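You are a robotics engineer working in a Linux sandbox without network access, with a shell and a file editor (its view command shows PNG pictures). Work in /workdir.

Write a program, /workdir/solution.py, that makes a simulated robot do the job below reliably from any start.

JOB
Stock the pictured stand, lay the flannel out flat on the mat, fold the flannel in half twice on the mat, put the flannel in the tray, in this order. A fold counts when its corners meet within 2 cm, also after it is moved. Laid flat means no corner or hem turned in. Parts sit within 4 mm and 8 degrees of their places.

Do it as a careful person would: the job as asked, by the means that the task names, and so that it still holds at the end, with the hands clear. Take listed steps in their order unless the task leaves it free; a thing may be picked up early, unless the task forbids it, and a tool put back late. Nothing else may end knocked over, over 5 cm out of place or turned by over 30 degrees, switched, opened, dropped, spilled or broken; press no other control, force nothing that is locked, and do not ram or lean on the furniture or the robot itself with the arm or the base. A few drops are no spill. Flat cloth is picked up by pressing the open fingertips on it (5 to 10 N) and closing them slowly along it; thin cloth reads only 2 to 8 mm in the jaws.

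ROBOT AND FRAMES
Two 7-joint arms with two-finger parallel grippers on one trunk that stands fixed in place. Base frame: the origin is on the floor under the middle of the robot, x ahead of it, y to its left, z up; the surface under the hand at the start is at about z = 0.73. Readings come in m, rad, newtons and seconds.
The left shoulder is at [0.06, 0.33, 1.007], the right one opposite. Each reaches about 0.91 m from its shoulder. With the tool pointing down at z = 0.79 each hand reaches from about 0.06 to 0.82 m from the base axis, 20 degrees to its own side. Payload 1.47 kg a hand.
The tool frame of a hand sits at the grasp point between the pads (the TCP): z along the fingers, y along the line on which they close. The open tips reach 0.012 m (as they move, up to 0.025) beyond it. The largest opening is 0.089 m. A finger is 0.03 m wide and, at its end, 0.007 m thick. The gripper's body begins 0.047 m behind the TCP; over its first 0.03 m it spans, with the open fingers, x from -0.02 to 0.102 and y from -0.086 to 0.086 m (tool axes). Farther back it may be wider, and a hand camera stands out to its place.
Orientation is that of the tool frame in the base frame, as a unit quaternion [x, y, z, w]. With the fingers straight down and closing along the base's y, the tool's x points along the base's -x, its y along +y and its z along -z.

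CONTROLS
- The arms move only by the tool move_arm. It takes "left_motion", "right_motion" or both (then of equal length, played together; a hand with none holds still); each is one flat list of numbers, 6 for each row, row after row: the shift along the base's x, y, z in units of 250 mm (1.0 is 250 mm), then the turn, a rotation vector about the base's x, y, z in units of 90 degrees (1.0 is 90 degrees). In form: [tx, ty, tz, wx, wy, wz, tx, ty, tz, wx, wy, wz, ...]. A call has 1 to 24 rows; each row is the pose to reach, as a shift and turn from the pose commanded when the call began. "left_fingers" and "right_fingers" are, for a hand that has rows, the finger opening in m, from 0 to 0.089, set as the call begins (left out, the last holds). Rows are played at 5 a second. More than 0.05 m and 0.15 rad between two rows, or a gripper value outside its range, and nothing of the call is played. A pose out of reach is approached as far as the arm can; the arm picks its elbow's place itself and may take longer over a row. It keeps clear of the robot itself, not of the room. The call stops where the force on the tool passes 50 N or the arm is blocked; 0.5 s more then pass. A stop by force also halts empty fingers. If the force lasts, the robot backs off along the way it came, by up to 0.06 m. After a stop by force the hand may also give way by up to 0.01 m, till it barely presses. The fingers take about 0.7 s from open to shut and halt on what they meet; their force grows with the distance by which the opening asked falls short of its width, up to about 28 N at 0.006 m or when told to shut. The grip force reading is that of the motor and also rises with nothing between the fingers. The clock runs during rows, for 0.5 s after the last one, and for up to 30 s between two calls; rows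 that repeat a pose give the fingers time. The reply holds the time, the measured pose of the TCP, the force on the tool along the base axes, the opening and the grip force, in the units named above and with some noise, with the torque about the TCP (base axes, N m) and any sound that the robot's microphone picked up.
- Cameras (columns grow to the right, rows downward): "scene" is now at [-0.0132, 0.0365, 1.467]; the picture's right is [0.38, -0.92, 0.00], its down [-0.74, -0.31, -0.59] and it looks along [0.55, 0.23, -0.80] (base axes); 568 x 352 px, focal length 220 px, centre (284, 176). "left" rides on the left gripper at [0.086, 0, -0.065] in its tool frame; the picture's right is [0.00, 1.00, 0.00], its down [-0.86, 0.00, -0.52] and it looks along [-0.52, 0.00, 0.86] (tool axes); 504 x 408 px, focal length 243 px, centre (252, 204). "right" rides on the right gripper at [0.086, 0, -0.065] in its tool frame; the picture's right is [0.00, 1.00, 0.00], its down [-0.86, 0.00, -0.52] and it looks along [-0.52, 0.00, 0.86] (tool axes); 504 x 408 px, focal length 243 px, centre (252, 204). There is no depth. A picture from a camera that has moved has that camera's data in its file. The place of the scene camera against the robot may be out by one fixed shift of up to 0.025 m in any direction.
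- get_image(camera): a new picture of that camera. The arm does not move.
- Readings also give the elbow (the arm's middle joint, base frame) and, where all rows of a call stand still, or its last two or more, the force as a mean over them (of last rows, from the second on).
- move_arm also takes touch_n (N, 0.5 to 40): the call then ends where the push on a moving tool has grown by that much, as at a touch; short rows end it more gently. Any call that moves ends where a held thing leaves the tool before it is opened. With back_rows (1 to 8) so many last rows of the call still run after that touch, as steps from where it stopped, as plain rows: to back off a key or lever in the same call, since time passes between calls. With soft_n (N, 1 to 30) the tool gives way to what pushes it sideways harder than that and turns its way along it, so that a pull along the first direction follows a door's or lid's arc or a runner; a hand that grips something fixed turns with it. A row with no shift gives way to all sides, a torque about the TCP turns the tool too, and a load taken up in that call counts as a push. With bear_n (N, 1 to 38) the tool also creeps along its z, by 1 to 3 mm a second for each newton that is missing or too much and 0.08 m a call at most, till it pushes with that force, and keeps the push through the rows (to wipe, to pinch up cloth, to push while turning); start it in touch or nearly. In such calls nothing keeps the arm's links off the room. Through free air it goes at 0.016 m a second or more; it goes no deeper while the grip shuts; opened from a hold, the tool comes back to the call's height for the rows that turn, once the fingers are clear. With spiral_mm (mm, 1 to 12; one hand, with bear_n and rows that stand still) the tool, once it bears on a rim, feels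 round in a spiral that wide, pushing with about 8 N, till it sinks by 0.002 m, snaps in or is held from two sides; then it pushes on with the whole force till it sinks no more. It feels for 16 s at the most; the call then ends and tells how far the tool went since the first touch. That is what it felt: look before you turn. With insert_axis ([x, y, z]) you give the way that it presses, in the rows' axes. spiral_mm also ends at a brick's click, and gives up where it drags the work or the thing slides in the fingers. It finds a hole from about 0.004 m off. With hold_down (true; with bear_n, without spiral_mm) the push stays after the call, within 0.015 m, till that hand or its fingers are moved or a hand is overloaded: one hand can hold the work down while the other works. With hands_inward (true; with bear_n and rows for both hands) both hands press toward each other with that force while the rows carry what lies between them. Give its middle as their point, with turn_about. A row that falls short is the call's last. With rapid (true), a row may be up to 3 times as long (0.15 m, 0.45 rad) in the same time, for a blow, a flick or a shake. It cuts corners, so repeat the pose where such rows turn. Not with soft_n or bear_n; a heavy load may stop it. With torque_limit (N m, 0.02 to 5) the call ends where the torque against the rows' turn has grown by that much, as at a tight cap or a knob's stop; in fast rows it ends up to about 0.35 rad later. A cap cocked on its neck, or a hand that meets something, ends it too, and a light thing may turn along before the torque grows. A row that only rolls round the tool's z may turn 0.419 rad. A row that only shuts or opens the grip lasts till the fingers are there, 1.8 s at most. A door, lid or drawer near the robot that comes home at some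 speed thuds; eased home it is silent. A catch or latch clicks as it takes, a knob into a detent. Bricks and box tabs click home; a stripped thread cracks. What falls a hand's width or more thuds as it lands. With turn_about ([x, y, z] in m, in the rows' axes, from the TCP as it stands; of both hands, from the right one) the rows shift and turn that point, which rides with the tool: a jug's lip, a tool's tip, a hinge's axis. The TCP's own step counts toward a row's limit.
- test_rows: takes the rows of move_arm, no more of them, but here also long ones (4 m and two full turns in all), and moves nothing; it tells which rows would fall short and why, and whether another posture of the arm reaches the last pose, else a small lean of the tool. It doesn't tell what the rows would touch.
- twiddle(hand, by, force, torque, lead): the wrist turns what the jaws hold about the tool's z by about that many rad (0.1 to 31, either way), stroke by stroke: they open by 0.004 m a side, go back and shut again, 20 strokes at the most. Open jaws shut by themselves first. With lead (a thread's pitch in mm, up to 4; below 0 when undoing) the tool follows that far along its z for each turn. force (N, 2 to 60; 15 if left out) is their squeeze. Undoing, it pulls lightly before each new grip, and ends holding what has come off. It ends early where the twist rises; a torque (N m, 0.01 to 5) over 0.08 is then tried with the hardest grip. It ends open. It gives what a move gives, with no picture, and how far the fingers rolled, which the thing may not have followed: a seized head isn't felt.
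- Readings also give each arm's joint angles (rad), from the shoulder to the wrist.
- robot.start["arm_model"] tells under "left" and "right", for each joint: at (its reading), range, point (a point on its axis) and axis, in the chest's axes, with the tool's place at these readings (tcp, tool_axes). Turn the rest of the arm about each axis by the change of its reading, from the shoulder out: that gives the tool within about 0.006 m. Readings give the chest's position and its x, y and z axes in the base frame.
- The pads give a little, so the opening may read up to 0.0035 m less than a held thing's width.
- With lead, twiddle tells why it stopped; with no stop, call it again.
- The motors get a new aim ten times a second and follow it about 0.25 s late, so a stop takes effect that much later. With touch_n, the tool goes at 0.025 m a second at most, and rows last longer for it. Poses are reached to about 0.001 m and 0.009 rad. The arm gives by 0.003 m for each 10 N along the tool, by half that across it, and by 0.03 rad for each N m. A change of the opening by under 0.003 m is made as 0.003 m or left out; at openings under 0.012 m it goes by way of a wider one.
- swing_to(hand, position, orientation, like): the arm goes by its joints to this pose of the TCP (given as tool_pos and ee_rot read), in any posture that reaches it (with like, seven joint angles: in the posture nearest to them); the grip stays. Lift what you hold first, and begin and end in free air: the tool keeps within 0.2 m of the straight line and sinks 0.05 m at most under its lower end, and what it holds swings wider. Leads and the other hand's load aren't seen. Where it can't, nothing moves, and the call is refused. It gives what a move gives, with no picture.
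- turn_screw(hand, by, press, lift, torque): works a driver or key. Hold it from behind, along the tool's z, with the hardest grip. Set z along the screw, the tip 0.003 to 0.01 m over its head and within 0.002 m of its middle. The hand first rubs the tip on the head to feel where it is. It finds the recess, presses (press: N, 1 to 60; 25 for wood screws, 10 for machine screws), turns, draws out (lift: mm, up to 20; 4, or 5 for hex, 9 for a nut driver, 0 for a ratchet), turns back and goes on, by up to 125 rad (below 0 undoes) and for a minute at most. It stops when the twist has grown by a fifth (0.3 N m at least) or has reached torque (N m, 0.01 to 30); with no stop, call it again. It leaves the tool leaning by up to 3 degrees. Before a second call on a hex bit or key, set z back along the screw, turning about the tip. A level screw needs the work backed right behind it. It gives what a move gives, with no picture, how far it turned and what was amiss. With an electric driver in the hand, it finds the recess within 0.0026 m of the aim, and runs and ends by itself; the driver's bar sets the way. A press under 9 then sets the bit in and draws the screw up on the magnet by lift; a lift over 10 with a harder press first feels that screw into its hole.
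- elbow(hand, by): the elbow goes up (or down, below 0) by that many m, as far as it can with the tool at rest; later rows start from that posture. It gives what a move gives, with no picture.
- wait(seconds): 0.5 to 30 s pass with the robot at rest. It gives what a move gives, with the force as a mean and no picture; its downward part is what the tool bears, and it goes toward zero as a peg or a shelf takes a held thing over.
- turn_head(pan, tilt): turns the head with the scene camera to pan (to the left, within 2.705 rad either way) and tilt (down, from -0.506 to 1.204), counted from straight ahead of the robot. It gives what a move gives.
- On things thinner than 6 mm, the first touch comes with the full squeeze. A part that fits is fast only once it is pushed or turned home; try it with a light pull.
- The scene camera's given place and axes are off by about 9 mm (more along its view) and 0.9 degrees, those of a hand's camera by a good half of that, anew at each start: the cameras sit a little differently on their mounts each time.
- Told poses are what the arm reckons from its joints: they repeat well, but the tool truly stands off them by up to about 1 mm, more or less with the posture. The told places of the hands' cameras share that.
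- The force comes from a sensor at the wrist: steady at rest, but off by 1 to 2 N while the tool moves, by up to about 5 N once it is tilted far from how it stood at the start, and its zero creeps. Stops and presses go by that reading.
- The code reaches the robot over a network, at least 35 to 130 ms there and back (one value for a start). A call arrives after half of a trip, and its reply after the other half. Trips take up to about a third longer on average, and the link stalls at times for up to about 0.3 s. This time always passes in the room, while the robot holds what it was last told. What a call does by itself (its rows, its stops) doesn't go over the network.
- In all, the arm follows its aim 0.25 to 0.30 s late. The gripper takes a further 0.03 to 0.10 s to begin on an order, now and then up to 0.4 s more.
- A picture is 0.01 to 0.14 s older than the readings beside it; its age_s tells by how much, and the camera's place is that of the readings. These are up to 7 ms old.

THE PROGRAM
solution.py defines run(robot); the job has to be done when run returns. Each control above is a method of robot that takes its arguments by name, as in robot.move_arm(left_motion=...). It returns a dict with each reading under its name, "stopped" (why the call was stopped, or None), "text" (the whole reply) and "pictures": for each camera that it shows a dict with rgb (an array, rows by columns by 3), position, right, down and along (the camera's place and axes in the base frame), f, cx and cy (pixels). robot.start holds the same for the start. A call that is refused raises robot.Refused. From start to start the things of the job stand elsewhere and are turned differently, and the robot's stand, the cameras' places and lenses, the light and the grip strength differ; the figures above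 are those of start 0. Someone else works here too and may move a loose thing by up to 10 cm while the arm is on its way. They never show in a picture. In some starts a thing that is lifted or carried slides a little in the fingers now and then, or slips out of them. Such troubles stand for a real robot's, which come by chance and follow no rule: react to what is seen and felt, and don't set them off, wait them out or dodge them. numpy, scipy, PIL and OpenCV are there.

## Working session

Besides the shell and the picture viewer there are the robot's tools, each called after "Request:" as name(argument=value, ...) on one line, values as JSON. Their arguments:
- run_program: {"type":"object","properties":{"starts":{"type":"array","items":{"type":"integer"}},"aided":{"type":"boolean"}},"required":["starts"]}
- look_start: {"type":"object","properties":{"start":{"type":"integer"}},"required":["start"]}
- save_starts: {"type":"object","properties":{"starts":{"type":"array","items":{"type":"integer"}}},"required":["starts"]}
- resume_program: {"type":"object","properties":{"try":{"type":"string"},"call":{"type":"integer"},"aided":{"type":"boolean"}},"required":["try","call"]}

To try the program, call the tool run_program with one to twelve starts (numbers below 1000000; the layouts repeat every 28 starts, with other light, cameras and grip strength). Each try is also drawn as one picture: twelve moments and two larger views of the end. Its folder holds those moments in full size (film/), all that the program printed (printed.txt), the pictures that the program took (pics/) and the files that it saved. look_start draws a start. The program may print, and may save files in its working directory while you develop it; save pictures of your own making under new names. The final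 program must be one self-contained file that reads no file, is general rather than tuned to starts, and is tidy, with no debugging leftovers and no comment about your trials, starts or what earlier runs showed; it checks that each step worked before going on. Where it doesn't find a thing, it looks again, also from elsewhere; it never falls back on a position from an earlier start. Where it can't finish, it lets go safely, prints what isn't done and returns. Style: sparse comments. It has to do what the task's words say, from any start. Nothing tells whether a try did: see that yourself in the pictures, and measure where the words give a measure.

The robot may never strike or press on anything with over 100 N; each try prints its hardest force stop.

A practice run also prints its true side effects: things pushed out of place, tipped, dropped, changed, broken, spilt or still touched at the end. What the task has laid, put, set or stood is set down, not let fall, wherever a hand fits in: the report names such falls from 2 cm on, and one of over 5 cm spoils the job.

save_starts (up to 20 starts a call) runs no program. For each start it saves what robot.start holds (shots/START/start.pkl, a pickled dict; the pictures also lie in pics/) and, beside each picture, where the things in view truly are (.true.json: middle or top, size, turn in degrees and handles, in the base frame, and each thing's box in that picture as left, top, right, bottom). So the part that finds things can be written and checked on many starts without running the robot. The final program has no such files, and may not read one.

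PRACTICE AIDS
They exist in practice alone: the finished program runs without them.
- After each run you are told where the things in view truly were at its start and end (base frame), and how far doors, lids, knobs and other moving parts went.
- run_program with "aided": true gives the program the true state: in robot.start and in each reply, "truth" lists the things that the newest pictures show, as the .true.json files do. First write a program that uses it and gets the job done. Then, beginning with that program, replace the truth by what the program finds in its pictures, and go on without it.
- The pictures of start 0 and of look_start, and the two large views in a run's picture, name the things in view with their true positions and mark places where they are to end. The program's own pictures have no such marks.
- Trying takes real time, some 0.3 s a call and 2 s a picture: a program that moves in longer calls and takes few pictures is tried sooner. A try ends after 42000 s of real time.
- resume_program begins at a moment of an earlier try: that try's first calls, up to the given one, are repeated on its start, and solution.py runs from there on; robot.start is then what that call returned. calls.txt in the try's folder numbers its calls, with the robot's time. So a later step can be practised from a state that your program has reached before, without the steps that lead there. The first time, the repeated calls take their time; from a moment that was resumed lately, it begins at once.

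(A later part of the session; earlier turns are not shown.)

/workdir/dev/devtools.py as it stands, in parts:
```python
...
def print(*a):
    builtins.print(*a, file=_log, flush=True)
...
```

View /workdir/view/a.png

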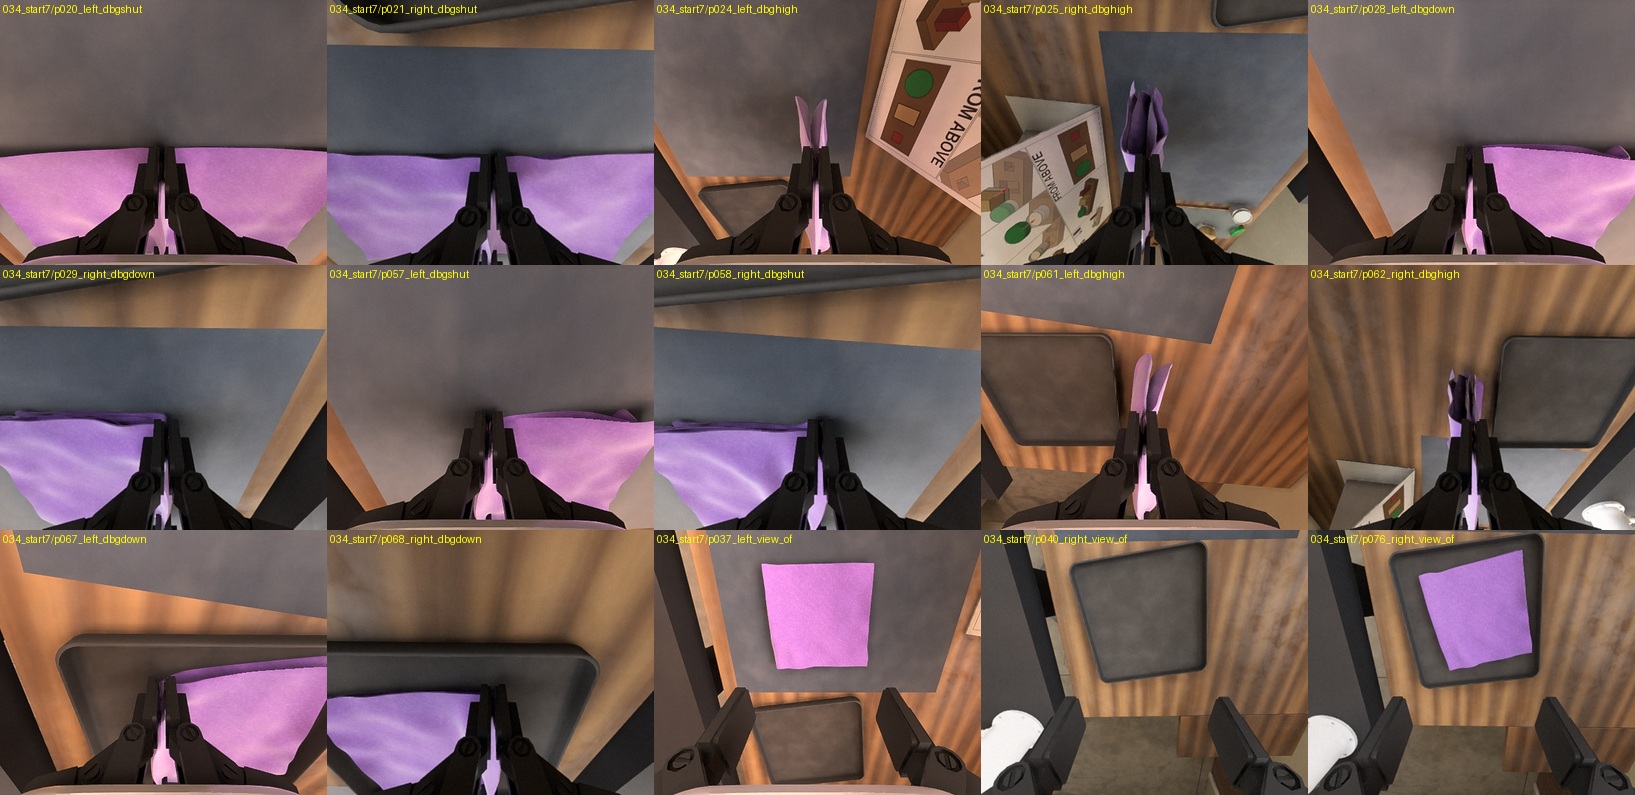

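```bash
cd /workdir; python3 - <<'EOF'
import re,glob
for f in sorted(glob.glob('runs/019_*/log.txt')):
    L=open(f).read().split('\n'); out=[]
    for i,l in enumerate(L):
        if l.startswith('hang') and 'array' in l:
            c=[list(map(int,x.split(','))) for x in re.findall(r'-?\d+,-?\d+,-?\d+',l.split('[')[0])]
            tips=[eval(x) for x in re.findall(r'array\((\[.*?\])\)',l)]
            z=1000*(tips[0][2]-.73); low=sorted(c,key=lambda p:p[2])[:2]
            nxt=next((m for m in L[i:] if m.startswith('outline')),'').split()
            out.append('z%.0f low %s dx %s -> %s'%(z,[p[2] for p in low],[round(p[0]-1000*tips[0][0]) for p in low],nxt[1:4:2]))
    print(f[5:-8],' | '.join(out)[:330])
EOF
```

```text
019_start0 z338 low [35, 89] dx [-6, 16] -> ['0.713', '96.0'] | z338 low [58, 98] dx [-13, -17] -> ['0.892', '47.9'] | z338 low [36, 46] dx [-4, -11] -> ['0.997', '12.5']
019_start1 z335 low [83, 207] dx [22, 17] -> ['0.704', '99.1'] | z336 low [42, 163] dx [15, 68] -> ['0.839', '83.0'] | z336 low [36, 44] dx [2, 16] -> []
019_start10 z338 low [33, 52] dx [1, -27] -> ['0.993', '17.6'] | z337 low [48, 56] dx [0, -7] -> ['1.001', '12.1']
019_start14 z335 low [80, 133] dx [5, -44] -> ['0.785', '97.5'] | z335 low [34, 44] dx [9, 17] -> ['0.997', '4.6']
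019_start2 z335 low [31, 64] dx [12, 13] -> ['0.988', '13.6'] | z335 low [37, 40] dx [8, -16] -> ['1.028', '-2.7']
019_start20 
019_start22 z335 low [31, 72] dx [0, 26] -> ['0.500', '243.2'] | z335 low [45, 83] dx [-10, 19] -> ['0.362', '219.2'] | z335 low [127, 168] dx [34, -10] -> ['0.425', '192.7'] | z335 low [121, 207] dx [17, 15] -> []
019_start23 z335 low [31, 62] dx [-17, 9] -> ['0.912', '35.7'] | z336 low [55, 81] dx [0, -6] -> ['0.904', '35.9'] | z335 low [71, 74] dx [18, 10] -> ['0.909', '35.7'] | z335 low [39, 42] dx [-15, -20] -> ['0.937', '30.2'] | z335 low [23, 35] dx [-23, -12] -> []
019_start3 z335 low [88, 159] dx [-14, -11] -> ['0.770', '77.0'] | z335 low [35, 40] dx [-3, -32] -> ['1.011', '1.6'] | z335 low [39, 61] dx [-26, 6] -> ['0.961', '15.6'] | z336 low [38, 42] dx [15, -28] -> ['0.991', '11.5']
019_start6 z335 low [59, 122] dx [-28, -19] -> ['0.883', '53.6'] | z335 low [34, 54] dx [17, 7] -> ['1.006', '6.4']
019_start60 z338 low [18, 36] dx [-5, -3] -> ['1.001', '13.8'] | z339 low [47, 55] dx [0, -19] -> ['0.989', '20.3'] | z338 low [32, 57] dx [-5, 3] -> ['1.016', '2.2']
019_start7 z336 low [33, 83] dx [12, 13] -> ['0.857', '47.9'] | z335 low [37, 47] dx [6, 4] -> ['1.025', '4.5']
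```

```bash
cd /workdir; ls; ls src dev; wc -l src/*; cat src/50_cloth.py
```

```text
dev
pics
runs
shots
solution.py
src
start0
view
dev:
base0.py
build.sh
corners.py
cu.py
devtools.py
eval_parts.py
exp_c1.py
exp_c2.py
exp_cloth.py
exp_l1.py
exp_l2.py
exp_l3.py
exp_l4.py
exp_l5.py
exp_l6.py
exp_l7.py
exp_s2.py
exp_stock.py
exp_survey.py
lab.py
lab_a.py
lab_b.py
lab_c.py
lg.sh
lib.py
mont.py
ortho.py
plan_pic.py
pm.py
rooms.py
src_v1
src_v2
sub.py
t_cloth.py
t_plan.py
t_stand.py
tops.py
tune.py
z2.sh
zoom.py

src:
10_core.py
20_view.py
25_shape.py
28_bench.py
30_stand.py
40_outline.py
45_room.py
50_cloth.py
90_main.py
   278 src/10_core.py
   127 src/20_view.py
   329 src/25_shape.py
   122 src/28_bench.py
   413 src/30_stand.py
   121 src/40_outline.py
   121 src/45_room.py
   490 src/50_cloth.py
    22 src/90_main.py
  2023 total

# ---------------------------------------------------------------- handling the flannel

# depth: how far in from a hem or crease the cloth is held. gap, gathered: the openings between which the pressed fingers
# gather a ridge. drift: how far the hand moves inward meanwhile, so that the outer finger sweeps an edge up. tilt: sets
# both fingertips down. press: the push. rise: how far the hand lifts off before it shuts. top: the cloth's height.
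Bite = namedtuple("Bite", "depth gap gathered drift tilt press rise top")
HEM = Bite(0.034, 0.044, 0.012, 0.016, 0.02, 6, 0, 0.002)
SHEET = Bite(0.018, 0.036, 0.012, 0, 0, 6, 0, 0.002)
STRIP = Bite(0.018, 0.052, 0.026, 0, 0, 8, 0.0075, 0.004)
PACKET = Bite(0.036, 0.048, 0.012, 0.018, 0.04, 7, 0, 0.007)
OVERLAP = 0.012
LEANS = sorted(grid(np.linspace(-0.7, 0.7, 15), np.linspace(-0.4, 0.4, 9)), key=lambda lean: lean ** 2 @ [1, 3])
Stop = namedtuple("Stop", "place height yaw")


class Pinch(namedtuple("Pinch", "hand mark offset yaw inward bite cost")):
    """A pinch beside a mark, which is a point of the flannel's outline."""

    @staticmethod
    def across(hand, mark, along, inward, bite, flip):
        offset = inward * (bite.depth - bite.gap / 2) * (bite.drift > 0) + along * OVERLAP
        yaw = wrap(angle_of(along) + flip, azimuth(hand, mark + offset) - PI)
        return Pinch(hand, mark, offset, yaw, inward, bite, 0.3 * (flip != 0))

    @property
    def held(self):
        return self.mark + self.offset + self.inward * self.bite.drift

    def with_bite(self, **changes):
        return self._replace(bite=self.bite._replace(**changes))

    def pose(self, z):
        return Pose.by_point(vec(self.mark + self.offset, z), self.yaw, self.inward * self.bite.tilt)


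def abreast(middle, facing, span):
    """The places of the two hands side by side."""
    return {hand: middle + side * span / 2 * left_of(heading(facing)) for hand, side in zip(HANDS, (1, -1))}


def trailing(length, floor=0.0):
    """How far short of their last place, and how high, the hands pass as they lay down cloth that hangs by length.
    They sink more slowly than they advance, so that the lower hem is dragged out straight and not turned under."""
    return [(length + 0.08, length + 0.04), (length + 0.08, length + 0.017), (length - 0.005, length - 0.028),
            (0.03, floor + 0.03), (0.012, floor + 0.016), (0, floor + 0.008)]


class Hands:
    """Pinches, carries and lets go of cloth."""

    def __init__(self, bench):
        self.bench, self.rig = bench, bench.rig
        self.holding, self.missed = {}, []

    # ---- planning

    def lack(self, hand, pose, gap):
        """By how much reach and room fall short at a pose, in m."""
        elbow_room = norm((pose.point([0, 0, -0.25]) - SHOULDER[hand])[:2]) - 0.225
        slacks = [reach_slack(hand, pose) - 0.012, elbow_room, 0.05 * (wrist_slack(hand, pose) - 0.15),
                  self.bench.hand_room(pose, gap, 0, floor=TABLE - 0.005)]
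        return -sum(min(0, slack) for slack in slacks)

    def strain(self, pinch):
        """How awkward a pinch is; one like a pinch that has missed counts as more so."""
        lack = self.lack(pinch.hand, pinch.pose(self.bench.support(pinch.held) + 0.005), pinch.bite.gap)
        misses = sum(norm(pinch.held - other.held) < 0.03 and abs(wrap(pinch.yaw - other.yaw, 0, PI)) < 0.3 for other in self.missed)
        return pinch.cost + 0.6 * misses + (np.inf if lack > 0.008 else 100 * lack)

    def posture(self, hand, stop, way):
        """The most upright pose for a stop, leaning along the way rather than aside, with its cost."""
        best = (np.inf, None)
        for ahead, aside in LEANS:
            cost = ahead ** 2 + 3 * aside ** 2
            if cost > best[0]:
                break
            height = TABLE + stop.height + 0.017 * (abs(ahead) + abs(aside))
            pose = Pose.by_point(vec(stop.place, height), stop.yaw, ahead * way + aside * left_of(way))
            best = min(best, (cost + 200 * self.lack(hand, pose, 0.028), pose), key=lambda option: option[0])
        crossed = max(0, -stop.place[1] * np.sign(SHOULDER[hand][1]) - 0.3)
        return best[0] + 8 * crossed, best[1]

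    def routes(self, stops, way):
        """The hands' poses for their stops, and how awkward they are at the worst."""
        postures = {hand: [self.posture(hand, stop, way) for stop in stops[hand]] for hand in stops}
        routes = {hand: [pose for _, pose in postures[hand]] for hand in stops}
        crowding = max(max(0, 0.012 - apart(a, b)) for a, b in zip(*routes.values())) if len(routes) > 1 else 0
        return routes, sum(max(cost for cost, _ in postures[hand]) for hand in stops) + 1000 * crowding

    def best_pair(self, options, stops_of, way, limit):
        """The easiest pair of pinches, of each hand's options, with which the stops can be reached; with its cost."""
        rated = [[(self.strain(pinch), pinch) for pinch in options[hand]] for hand in HANDS]
        best = (limit, None)
        for (first, left), (second, right) in sorted(itertools.product(*rated), key=lambda pair: pair[0][0] + pair[1][0])[:12]:
            if first + second >= best[0]:
                break
            pair = {"left": left, "right": right}
            best = min(best, (first + second + self.routes(stops_of(pair), way)[1], pair), key=lambda option: option[0])
        return best

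    # ---- handling

    def holds(self):
        """Whether each hand that had cloth still has it."""
        kept = {hand: pinch for hand, pinch in self.holding.items() if self.rig.gap(hand) > 0.0007}
        whole, self.holding = len(kept) == len(self.holding), kept
        return whole

    def tips(self, hand):
        return self.rig.pose(hand).point([0, 0, tip_reach(0)])

    def hover(self, pinch):
        arrived = self.bench.travel(pinch.hand, pinch.pose(self.bench.support(pinch.held) + 0.06), fingers=pinch.bite.gap)
        self.missed += [] if arrived else [pinch]
        return arrived

    def press(self, pinches):
        """Sets the open fingertips on the cloth. Returns whether they bear on it."""
        rig, force = self.rig, max(pinch.bite.press for pinch in pinches)
        rig.move({pinch.hand: [pinch.pose(self.bench.support(pinch.held) + pinch.bite.top + 0.003)] for pinch in pinches}, step=0.012, rest=1)
        return self.bear([pinch.hand for pinch in pinches], force)

    def bear(self, hands, force):
        return any(self.rig.stay(hands, 7, bear_n=force) and all(self.rig.force(hand)[2] > 0.4 * force for hand in hands) for _ in range(3))

    def tilt_down(self, pinch):
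        """Tilts a hand that presses on a heap of cloth till its outer finger touches the ground beside it."""
        rig, hand, gap = self.rig, pinch.hand, pinch.bite.gap
        for _ in range(2):
            ends = rig.pose(hand).point(grid([0], (-gap / 2 - 0.003, gap / 2 + 0.003), [tip_reach(gap)]))
            aloft = ends[:, 2].min() - self.bench.support(pinch.held)
            dbg("  aloft", hand, round(aloft * 1000, 1))
            if aloft > 0.001:
                pinch = pinch.with_bite(tilt=pinch.bite.tilt + min(0.15, (aloft + 0.0005) / (gap + 0.006)))
                rig.go(hand, pinch.pose(self.tips(hand)[2]), rest=1)
                self.bear([hand], pinch.bite.press)
            else:
                break

    def close(self, pinches, bearing):
        """Closes the pressed fingers step by step and lifts a little. Returns whether each hand has caught cloth."""
        rig, bite, hands = self.rig, pinches[0].bite, [pinch.hand for pinch in pinches]
        if bearing:
            steps = round((bite.gap - bite.gathered) / 0.008)
            for opening in np.linspace(bite.gap, bite.gathered, steps + 1)[1:]:
                rig.move({pinch.hand: [rig.aim[pinch.hand].moved(vec(pinch.inward * bite.drift / steps, 0))] for pinch in pinches},
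                         fingers=opening, bear_n=bite.press)
            if bite.rise:
                rig.move({hand: [rig.aim[hand].moved(bite.rise * UP)] for hand in hands}, rest=1)
            rig.stay(hands, 1, fingers=0)
            dbg("  shut", [rig.gap(hand) for hand in hands])
            dbg_look(self, "shut", hands)
            self.holding.update(zip(hands, pinches))
        rig.move({pinch.hand: [Pose.by_point(self.tips(pinch.hand) + 0.02 * UP, pinch.yaw)] for pinch in pinches}, step=0.008, rest=1)
        dbg("pinch", bearing, hands, [rig.gap(hand) for hand in hands])
        self.holds()
        self.missed += [pinch for pinch in pinches if pinch.hand not in self.holding]
        return all(hand in self.holding for hand in hands)

    def take_tip(self, pinch):
        """Goes over a tip of the flannel, follows it if it has shifted and pinches it. Returns whether the hand holds it."""
        for _ in range(4):
            if self.strain(pinch) == np.inf or not self.hover(pinch):
                break
            into = unit(pinch.held - pinch.mark)
            near = Outline(self.rig.look(pinch.hand), pinch.mark, 0.24, self.bench.support(pinch.held) - TABLE + pinch.bite.top)
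            tip = near.tip_near(pinch.mark, into)
            dbg("near", pinch.hand, None if tip is None else (tip - pinch.mark) * 1000, corner_truth(pinch.mark if tip is None else tip))
            if tip is not None and self.strain(pinch._replace(mark=tip)) < np.inf:
                pinch = pinch._replace(mark=tip)
            if near.covers(pinch.mark + pinch.offset):
                bearing = self.press([pinch])
                if bearing and pinch.bite.drift and not near.covers(pinch.mark + pinch.offset - pinch.inward * pinch.bite.gap / 2):
                    self.tilt_down(pinch)
                if self.close([pinch], bearing):
                    return True
                pinch = pinch._replace(offset=pinch.offset + 0.007 * into)
            elif near.found:
                pinch = pinch._replace(mark=near.outermost(pinch.mark, -into))
            else:
                break
        self.missed.append(pinch)
        return False

    def take_both(self, pair, outline):
        """Pinches with both hands at once, if the flannel still lies as outlined. Returns whether both hold it."""
        self.bench.park("left")
        if not (self.hover(pair["right"]) and self.hover(pair["left"]) and outline.unmoved([self.rig.look(hand) for hand in HANDS])):
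            return False
        for wider in (0, 0.008, 0.02):
            pinches = [pinch.with_bite(gap=pinch.bite.gap + wider) for hand, pinch in pair.items() if hand not in self.holding]
            if wider:
                self.rig.stay([pinch.hand for pinch in pinches], 3, fingers=pinches[0].bite.gap)
            if self.close(pinches, self.press(pinches)):
                break
        return len(self.holding) == 2

    def carry(self, stops, way, step, rest=0, **options):
        """Takes the held cloth through stops. Returns whether all went well."""
        done = self.rig.move(self.routes(stops, way)[0], step=step, rest=rest, **options)
        if not done and self.rig.bumped():
            self.bench.bumps += 1
        return self.holds() and (done or "touch_n" in options)

    def release(self, way, sweep=0.0):
        """Opens the hands and lifts them; with a sweep, the rear fingers first stroke the pinched hem flat."""
        rig, hands = self.rig, sorted(self.holding)
        ends = {hand: Stop(self.tips(hand)[:2], self.tips(hand)[2] - TABLE, rig.aim[hand].yaw) for hand in hands}
        rig.stay(hands, 2, fingers=0.028)
        self.holding = {}
        strokes = [([(0.005, 0), (sweep, -0.002)], 0.006)] * (sweep > 0) + [([(sweep + 0.004, 0.012), (sweep + 0.012, 0.05)], 0.014)]
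        for path, step in strokes:
            self.carry({hand: [Stop(end.place + way * ahead, end.height + up, end.yaw) for ahead, up in path]
                        for hand, end in ends.items()}, way, step, rest=1)

    def let_go(self):
        """Takes whatever cloth the hands still hold back to where they pinched it, and lets go of it there."""
        self.holds()
        for hand in set(HANDS) - set(self.holding):
            if self.holding:
                self.rig.go(hand, self.rig.aim[hand].moved(0.03 * UP), fingers=0.03)
                self.bench.park(hand)
        if self.holding:
            pinches, stops = dict(self.holding), {}
            way = -unit(sum(pinch.inward for pinch in pinches.values()))
            for hand, pinch in pinches.items():
                tips, floor = self.tips(hand), self.bench.support(pinch.held) - TABLE
                short = min(0.12, norm(tips - vec(pinch.held, TABLE + 0.02)))
                stops[hand] = [Stop(pinch.held - short * way, min(tips[2] - TABLE, short + 0.02), pinch.yaw),
                               Stop(pinch.held, floor + pinch.bite.top + 0.008, pinch.yaw)]
            self.carry(stops, way, 0.025, rest=1)
            self.holding = pinches
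            self.release(way, 0.03)


class Folder(Hands):
    """Spreads the flannel, folds it twice and lays it in the tray."""
    HANDY = vec(0.41, 0.16)
    MOST_STEPS = 30

    def __init__(self, bench):
        super().__init__(bench)
        self.place, self.tried, self.laid_hem = bench[MAT].p[:2], [], []
        self.passes, self.layered = 0, False

    def look(self, height=0.42, top=HEM.top):
        """The whole outline from above; where it is cut off or missing, the hand looks again from elsewhere."""
        bench, place = self.bench, self.place
        hand = "left" if place[1] > 0.03 else "right"
        bench.park(other_hand(hand))
        for attempt, shift in enumerate([(0, 0), (0, 0), (0.05, -0.15), (-0.1, 0.15), (0.1, 0.1), (-0.1, -0.1)]):
            view = bench.view_of(hand, place, height + 0.02 * attempt, -PI / 2, 0.12)
            outline = Outline(view, place, 0.9, bench.support(place) - TABLE + top)
            if outline.whole and (norm(outline.middle - place) < 0.07 or attempt > 1):
                self.place = outline.middle
                dbg("outline %.3f uneven %.1f" % (outline.area / SIDE ** 2, 1000 * outline.unevenness()), outline.size, cloth_truth())
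                return outline
            place, height = outline.middle if outline.found else bench[MAT].p[:2] + shift, 0.42
        raise Trouble("the flannel was not found")

    def spot(self, length, width):
        """The middle and the yaw of a rectangle on the mat that is clear of other things and handy."""
        bench, options, half = self.bench, [], vec(length, width) / 2
        rim = np.array([vec(place * half, 0.008) for place in grid(*[np.linspace(-1, 1, 11)] * 2) if np.abs(place).max() > 0.99])
        leeway = MAT.size[:2] / 2 - half
        for x, y, yaw in grid(np.linspace(-leeway[0], leeway[0], 17), np.linspace(-leeway[1], leeway[1], 23), (-0.1, -0.05, 0, 0.05, 0.1)):
            middle = bench[MAT].p + [x, y, 0]
            points = turned(yaw).apply(rim) + middle
            rooms = vec(bench[MAT].inset(points).min() + 0.006, -bench[TRAY].inset(points).max() - 0.02, 0.003 - bench[BOARD].inset(points).max(),
                        bench[STAND].distance(points).min(), bench[LEAFLET].distance(points).min() - 0.04)
            options.append((np.exp(-rooms / 0.012).sum() + 2 * np.abs(middle[:2] - self.HANDY).sum() + 0.5 * abs(yaw), middle[:2], yaw))
        return min(options, key=lambda option: option[0])[1:]

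    # ---- laying it out flat

    @staticmethod
    def pinches(hand, tip, side):
        """Ways of pinching a tip: a flat one across the hem that leaves it on that side, a rolled one across its point."""
        rolled = 1 - rises(tip.angle, 0.9, 1.3)
        for twist, flip in grid((0, 0.4, -0.4, 0.8, 1.2), (0, PI)):
            along = heading(angle_of(tip.ways[side]) + side * (rolled * tip.angle / 2 + twist))
            flat = Pinch.across(hand, tip.p, along, side * left_of(along), HEM, flip)
            share = max(rolled, rises(twist, 0.2, 0.8))
            offset = (1 - share) * flat.offset + share * 0.022 * unit(tip.ways[1] + tip.ways[-1])
            yield flat._replace(offset=offset, cost=0.1 * (flip != 0) + 1.2 * abs(twist)).with_bite(drift=HEM.drift * (share < 0.5))

    @staticmethod
    def laying(pair, spot, span):
        """The stops that trail the hanging flannel onto the mat, from its far side toward the robot."""
        (middle, facing), length = spot, SIDE - HEM.depth
        turn = wrap(facing + PI / 2 - angle_of(pair["left"].mark - pair["right"].mark))
        path = [(length - 0.07, length + 0.04)] + trailing(length)
        return {hand: [Stop(abreast(middle + (short + SIDE / 2 - length) * heading(facing), facing, span)[hand], up,
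                            wrap(facing + PI / 2, pinch.yaw + turn, PI)) for short, up in path] for hand, pinch in pair.items()}

    def lifting(self, pair, spot, span):
        """The stops that lift the held hem from where the hands are and turn it across the spot."""
        tips, stops = {hand: self.tips(hand)[:2] for hand in HANDS}, {hand: [] for hand in HANDS}
        across, middle = tips["left"] - tips["right"], (tips["left"] + tips["right"]) / 2
        top = {hand: laying[0] for hand, laying in self.laying(pair, spot, span).items()}
        goal, turn = (top["left"].place + top["right"].place) / 2, wrap(spot[1] + PI / 2 - angle_of(across))
        for share, rise in ((0, 0.2), (0.15, 0.45), (0.4, 0.7), (0.7, 0.9), (1, 1)):
            places = abreast(middle + share * (goal - middle), spot[1] - (1 - share) * turn, span + (1 - rise) * (norm(across) - span))
            for hand in HANDS:
                stops[hand].append(Stop(places[hand], top[hand].height * rise, pair[hand].yaw + share * (top[hand].yaw - pair[hand].yaw)))
        return stops

    def choose(self, outline, spot):
        """The best pinches at the two ends of a hem, in the order in which to make them."""
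        def stops_of(pair):
            return {hand: stops[2::4] for hand, stops in self.laying(pair, spot, SIDE - 2 * OVERLAP).items()}

        def history(a, b):
            """A hem that was tried counts as worse; the one just laid is known not to be doubled."""
            clean = all(any(norm(tip.p - corner) < 0.02 for corner in self.laid_hem) for tip in (a, b))
            return 0.6 * sum(norm(a.p - c) + norm(b.p - d) < 0.09 for c, d in self.tried) - clean * rises(outline.area / SIDE ** 2, 0.8, 0.88)

        hems = sorted(((cost + history(a, b), a, b) for cost, a, b in outline.hems()), key=lambda hem: hem[0])
        best = (hems[0][0] + 4 if hems else 0, None, None)
        for (cost, a, b), (first, second) in itertools.product(hems, (HANDS, HANDS[::-1])):
            turn = abs(wrap(spot[1] + PI / 2 - angle_of(a.p - b.p if first == "left" else b.p - a.p)))
            cost += 0.3 * turn
            if cost < best[0] and turn < 1.9:
                options = {first: list(self.pinches(first, a, 1)), second: list(self.pinches(second, b, -1))}
                strain, pair = self.best_pair(options, stops_of, heading(spot[1]), best[0] - cost)
                if pair:
                    best = (cost + strain, [pair[first], pair[second]][::1 if a.angle < b.angle else -1], (a.p, b.p))
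        dbg("choose %.2f" % best[0], best[1] and [(p.hand, p.mark, round(p.yaw, 2), p.bite.drift > 0, corner_truth(p.mark)) for p in best[1]])
        self.tried += [best[2]] if best[1] else []
        return best[1]

    def take_hem(self, first, second):
        """Pinches one tip, draws it aside if the other hand needs the room, and pinches the other."""
        self.bench.park(second.hand)
        if not self.take_tip(first):
            return False
        away = unit(first.mark - second.mark)
        for shift in np.arange(0, 0.13, 0.02):
            stop = Stop(self.holding[first.hand].held + away * shift, 0.02 + 0.012 * (shift > 0), first.yaw)
            pose = self.posture(first.hand, stop, away)[1]
            if min(apart(pose, second.pose(TABLE + up)) for up in (0, 0.06)) > 0.025:
                break
        if shift > 0 and not self.carry({first.hand: [stop]}, away, 0.02, rest=1):
            return False
        return self.take_tip(second) and len(self.holding) == 2

    def lay(self, pair, spot):
        """Lifts the held hem, draws it taut and lays the flannel on the spot."""
        way, widest = heading(spot[1]), SIDE - 2 * OVERLAP + 0.008
        span = min(norm(self.tips("left") - self.tips("right")), widest - 0.015)
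        while span < 0.25 and self.routes(self.lifting(pair, spot, span), way)[1] > 2:
            span += 0.02
        if not self.carry(self.lifting(pair, spot, span), way, 0.035, rest=2):
            return
        if not self.carry({hand: stops[:1] for hand, stops in self.laying(pair, spot, widest).items()}, way, 0.003, touch_n=4):
            return
        dbg("stretched", span, norm(self.tips("left") - self.tips("right")), self.rig.gap("left"), self.rig.gap("right"))
        laying = self.laying(pair, spot, norm(self.tips("left") - self.tips("right")) - 0.005)
        if not self.carry({hand: stops[:3] for hand, stops in laying.items()}, way, 0.025, rest=3):
            return
        dbg_look(self, "hang")
        if self.carry({hand: stops[3:] for hand, stops in laying.items()}, way, 0.022, rest=2):
            self.release(-way, HEM.depth + 0.016)
            self.place, self.laid_hem = spot[0], list(abreast(spot[0] - way * SIDE / 2, spot[1], SIDE).values())

    def shake_out(self, outline, spot):
        """Lifts the flannel by a light pinch of its top layer, so that folds fall open, and lays it on the spot."""
        places = outline.inside[::max(1, len(outline.inside) // 40)]
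        places = places[cKDTree(outline.points).query(places)[0] > 0.018]
        options = [Pinch(hand, place, np.zeros(2), wrap(yaw, azimuth(hand, place) - PI), left_of(heading(yaw)), STRIP, 5 * norm(place - outline.middle))
                   for place, hand, yaw in itertools.product(places, HANDS, (-PI / 2, PI))]
        pinch = min(options, key=self.strain, default=None)
        if pinch is None or self.strain(pinch) == np.inf:
            raise Trouble("the flannel lies where no hand can pinch it")
        self.bench.park(other_hand(pinch.hand))
        for force in (2, 3, 4.5, 7):
            if self.hover(pinch) and self.close([pinch.with_bite(press=force)], self.press([pinch.with_bite(press=force)])):
                way, end = vec(-1, 0), spot[0] - [0.1, 0]
                stops = [Stop(pinch.held, 0.12, pinch.yaw)] + [Stop(end - way * short, up, pinch.yaw) for short, up in ((0.1, 0.42), (0.22, 0.38), (0.2, 0.28), (0.06, 0.1), (0, 0.015))]
                if self.carry({pinch.hand: stops}, way, 0.03, rest=1):
                    self.release(way)
                self.place = spot[0]
                return

    def spread(self, outline):
        spot = self.spot(SIDE, SIDE)
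        dbg("spot", spot[0] - self.bench[MAT].p[:2], spot[1])
        self.passes += 1
        doubled = (self.layered or self.passes % 5 == 0) and outline.area < 0.62 * SIDE ** 2
        pinches = None if doubled else self.choose(outline, spot)
        self.layered, self.laid_hem = False, []
        if pinches is None:
            self.shake_out(outline, spot)
        elif self.take_hem(*pinches):
            self.lay({pinch.hand: pinch for pinch in pinches}, spot)

    def is_flat(self, outline):
        return outline.unevenness() < 0.011 + 0.0006 * min(self.passes, 8) and self.bench[MAT].inset(outline.corners).min() > -0.012

    # ---- folding and stowing

    def moving(self, pair, middle, way):
        """The stops that lift the flannel by a crease till it hangs, and trail it down along a way about a middle."""
        bite, (left, right) = pair["left"].bite, (pair[hand].held for hand in HANDS)
        turn, length = wrap(angle_of(way) + PI / 2 - angle_of(left - right), 0, PI), SIDE / 2 - bite.depth
        end, floor = middle + way * (length - SIDE / 4), self.bench.support(middle) - TABLE + bite.top / 2
        path = [((left + right) / 2, length + 0.04, 0)] + [(end - way * short, up, turn) for short, up in trailing(length, floor)]
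        return {hand: [Stop(abreast(place, angle_of(left - right) - PI / 2 + twist, 0.99 * norm(left - right))[hand], up, pinch.yaw + twist)
                       for place, up, twist in path] for hand, pinch in pair.items()}

    def take_up(self, outline, marks, bite, middle, ways):
        """Lifts the flannel by the line between two marks and brings it to where it starts to trail. Returns the way to lay it."""
        along = unit(marks["right"] - marks["left"])
        options = {hand: [Pinch.across(hand, marks[hand], side * along, left_of(along), bite, flip) for flip in (0, PI)]
                   for hand, side in zip(HANDS, (1, -1))}
        plans = [self.best_pair(options, lambda pair: self.moving(pair, middle, way), way, 12) + (way,) for way in ways]
        cost, pair, way = min(plans, key=lambda plan: plan[0])
        dbg("plan", [round(plan[0], 2) for plan in plans], middle, way, pair and [(p.mark, round(p.yaw, 2)) for p in pair.values()])
        if pair and self.take_both(pair, outline):
            self.place, self.layered = middle, True
            if self.carry({hand: stops[:2] for hand, stops in self.moving(pair, middle, way).items()}, way, 0.022, rest=1):
                dbg_look(self, "high")
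                return way
        return None

    def lay_down(self, middle, way):
        stops = self.moving(self.holding, middle, way)
        if (self.carry({hand: stops[hand][1:3] for hand in HANDS}, way, 0.02, rest=2)
                and self.carry({hand: stops[hand][3:] for hand in HANDS}, way, 0.018, rest=1)):
            dbg_look(self, "down")
            self.release(way)
            self.place = middle

    def fold(self, outline, marks, bite, spot, ways):
        """Folds the flannel along the line between two marks: its halves hang together and are laid down as one."""
        way = self.take_up(outline, {hand: outline.nearest(marks[hand], marks[other_hand(hand)]) for hand in HANDS}, bite, spot, ways)
        if way is not None:
            self.lay_down(spot, way)

    def first_fold(self, outline):
        (near_left, near_right, far_right, far_left), (spot, yaw) = outline.corners, self.spot(SIDE, SIDE / 2)
        marks = {"left": (far_left + far_right) / 2, "right": (near_left + near_right) / 2}
        self.fold(outline, marks, SHEET, spot, [heading(yaw + turn) for turn in (-PI / 2, PI / 2)])

    def second_fold(self, outline):
        (near_left, near_right, far_right, far_left), (spot, yaw) = outline.box, self.spot(SIDE / 2, SIDE / 2)
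        marks = {"left": (near_left + far_left) / 2, "right": (near_right + far_right) / 2}
        self.fold(outline, marks, STRIP, spot, [-heading(yaw)])

    def stow(self, outline):
        """Carries the packet by its second crease and draws it into the tray over the far rim."""
        tray = Clearer(self.bench).find_tray()
        if self.take_up(outline, dict(zip(HANDS, outline.box)), PACKET, tray.p[:2], [-heading(tray_heading(tray))]) is None:
            return
        seen = find_level(TRAY, [self.rig.look(hand) for hand in HANDS], tray.p, np.arange(0, PI / 2, 0.04))
        dbg("tray from above", seen.score, against_truth(seen))
        if seen.score > 0.3 and 0.008 < norm(seen.p - tray.p) < 0.13:
            tray = self.bench.note(seen)
        self.lay_down(tray.p[:2], -heading(tray_heading(tray)))

    def is_stowed(self, outline):
        tray = fit(self.bench[TRAY], [outline.view], (8, 6, 4, 3, 2), LEVEL)
        dbg("tray at last", tray.score, against_truth(tray), tray.inset(outline.points).min())
        return outline.is_rectangle(SIDE / 2, SIDE / 2) and tray.score > 0.3 and tray.inset(outline.points).min() > 0.003

    def run(self):
        """Does one step at a time and looks; a flannel that has come undone is laid out afresh."""
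        steps = [(self.spread, self.is_flat, 0.42, HEM.top, "lay the flannel out flat"),
                 (self.first_fold, lambda outline: outline.is_rectangle(SIDE / 2, SIDE), 0.35, STRIP.top, "fold the flannel once"),
                 (self.second_fold, lambda outline: outline.is_rectangle(SIDE / 2, SIDE / 2), 0.28, PACKET.top, "fold the flannel again"),
                 (self.stow, self.is_stowed, 0.3, PACKET.top, "put the flannel in the tray")]
        self.bench.lowest = TABLE + 0.13
        Clearer(self.bench).run()
        done, stalls, outline = 0, 0, self.look()
        for _ in range(self.MOST_STEPS):
            step, _, height, top, name = steps[done]
            step(outline)
            self.let_go()
            outline = self.look(height, top)
            if steps[done][1](outline):
                done, stalls = done + 1, 0
            elif done and stalls < 2 and (steps[done - 1][1](outline) or done == 1 and outline.unevenness() < 0.016):
                stalls += 1
            else:
                done = 0
            dbg("STEP", name, "->", done, "t=%.0f" % self.rig.now["t"])
            if done == len(steps):
                return
        raise Trouble("it could not " + steps[done][4])
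```

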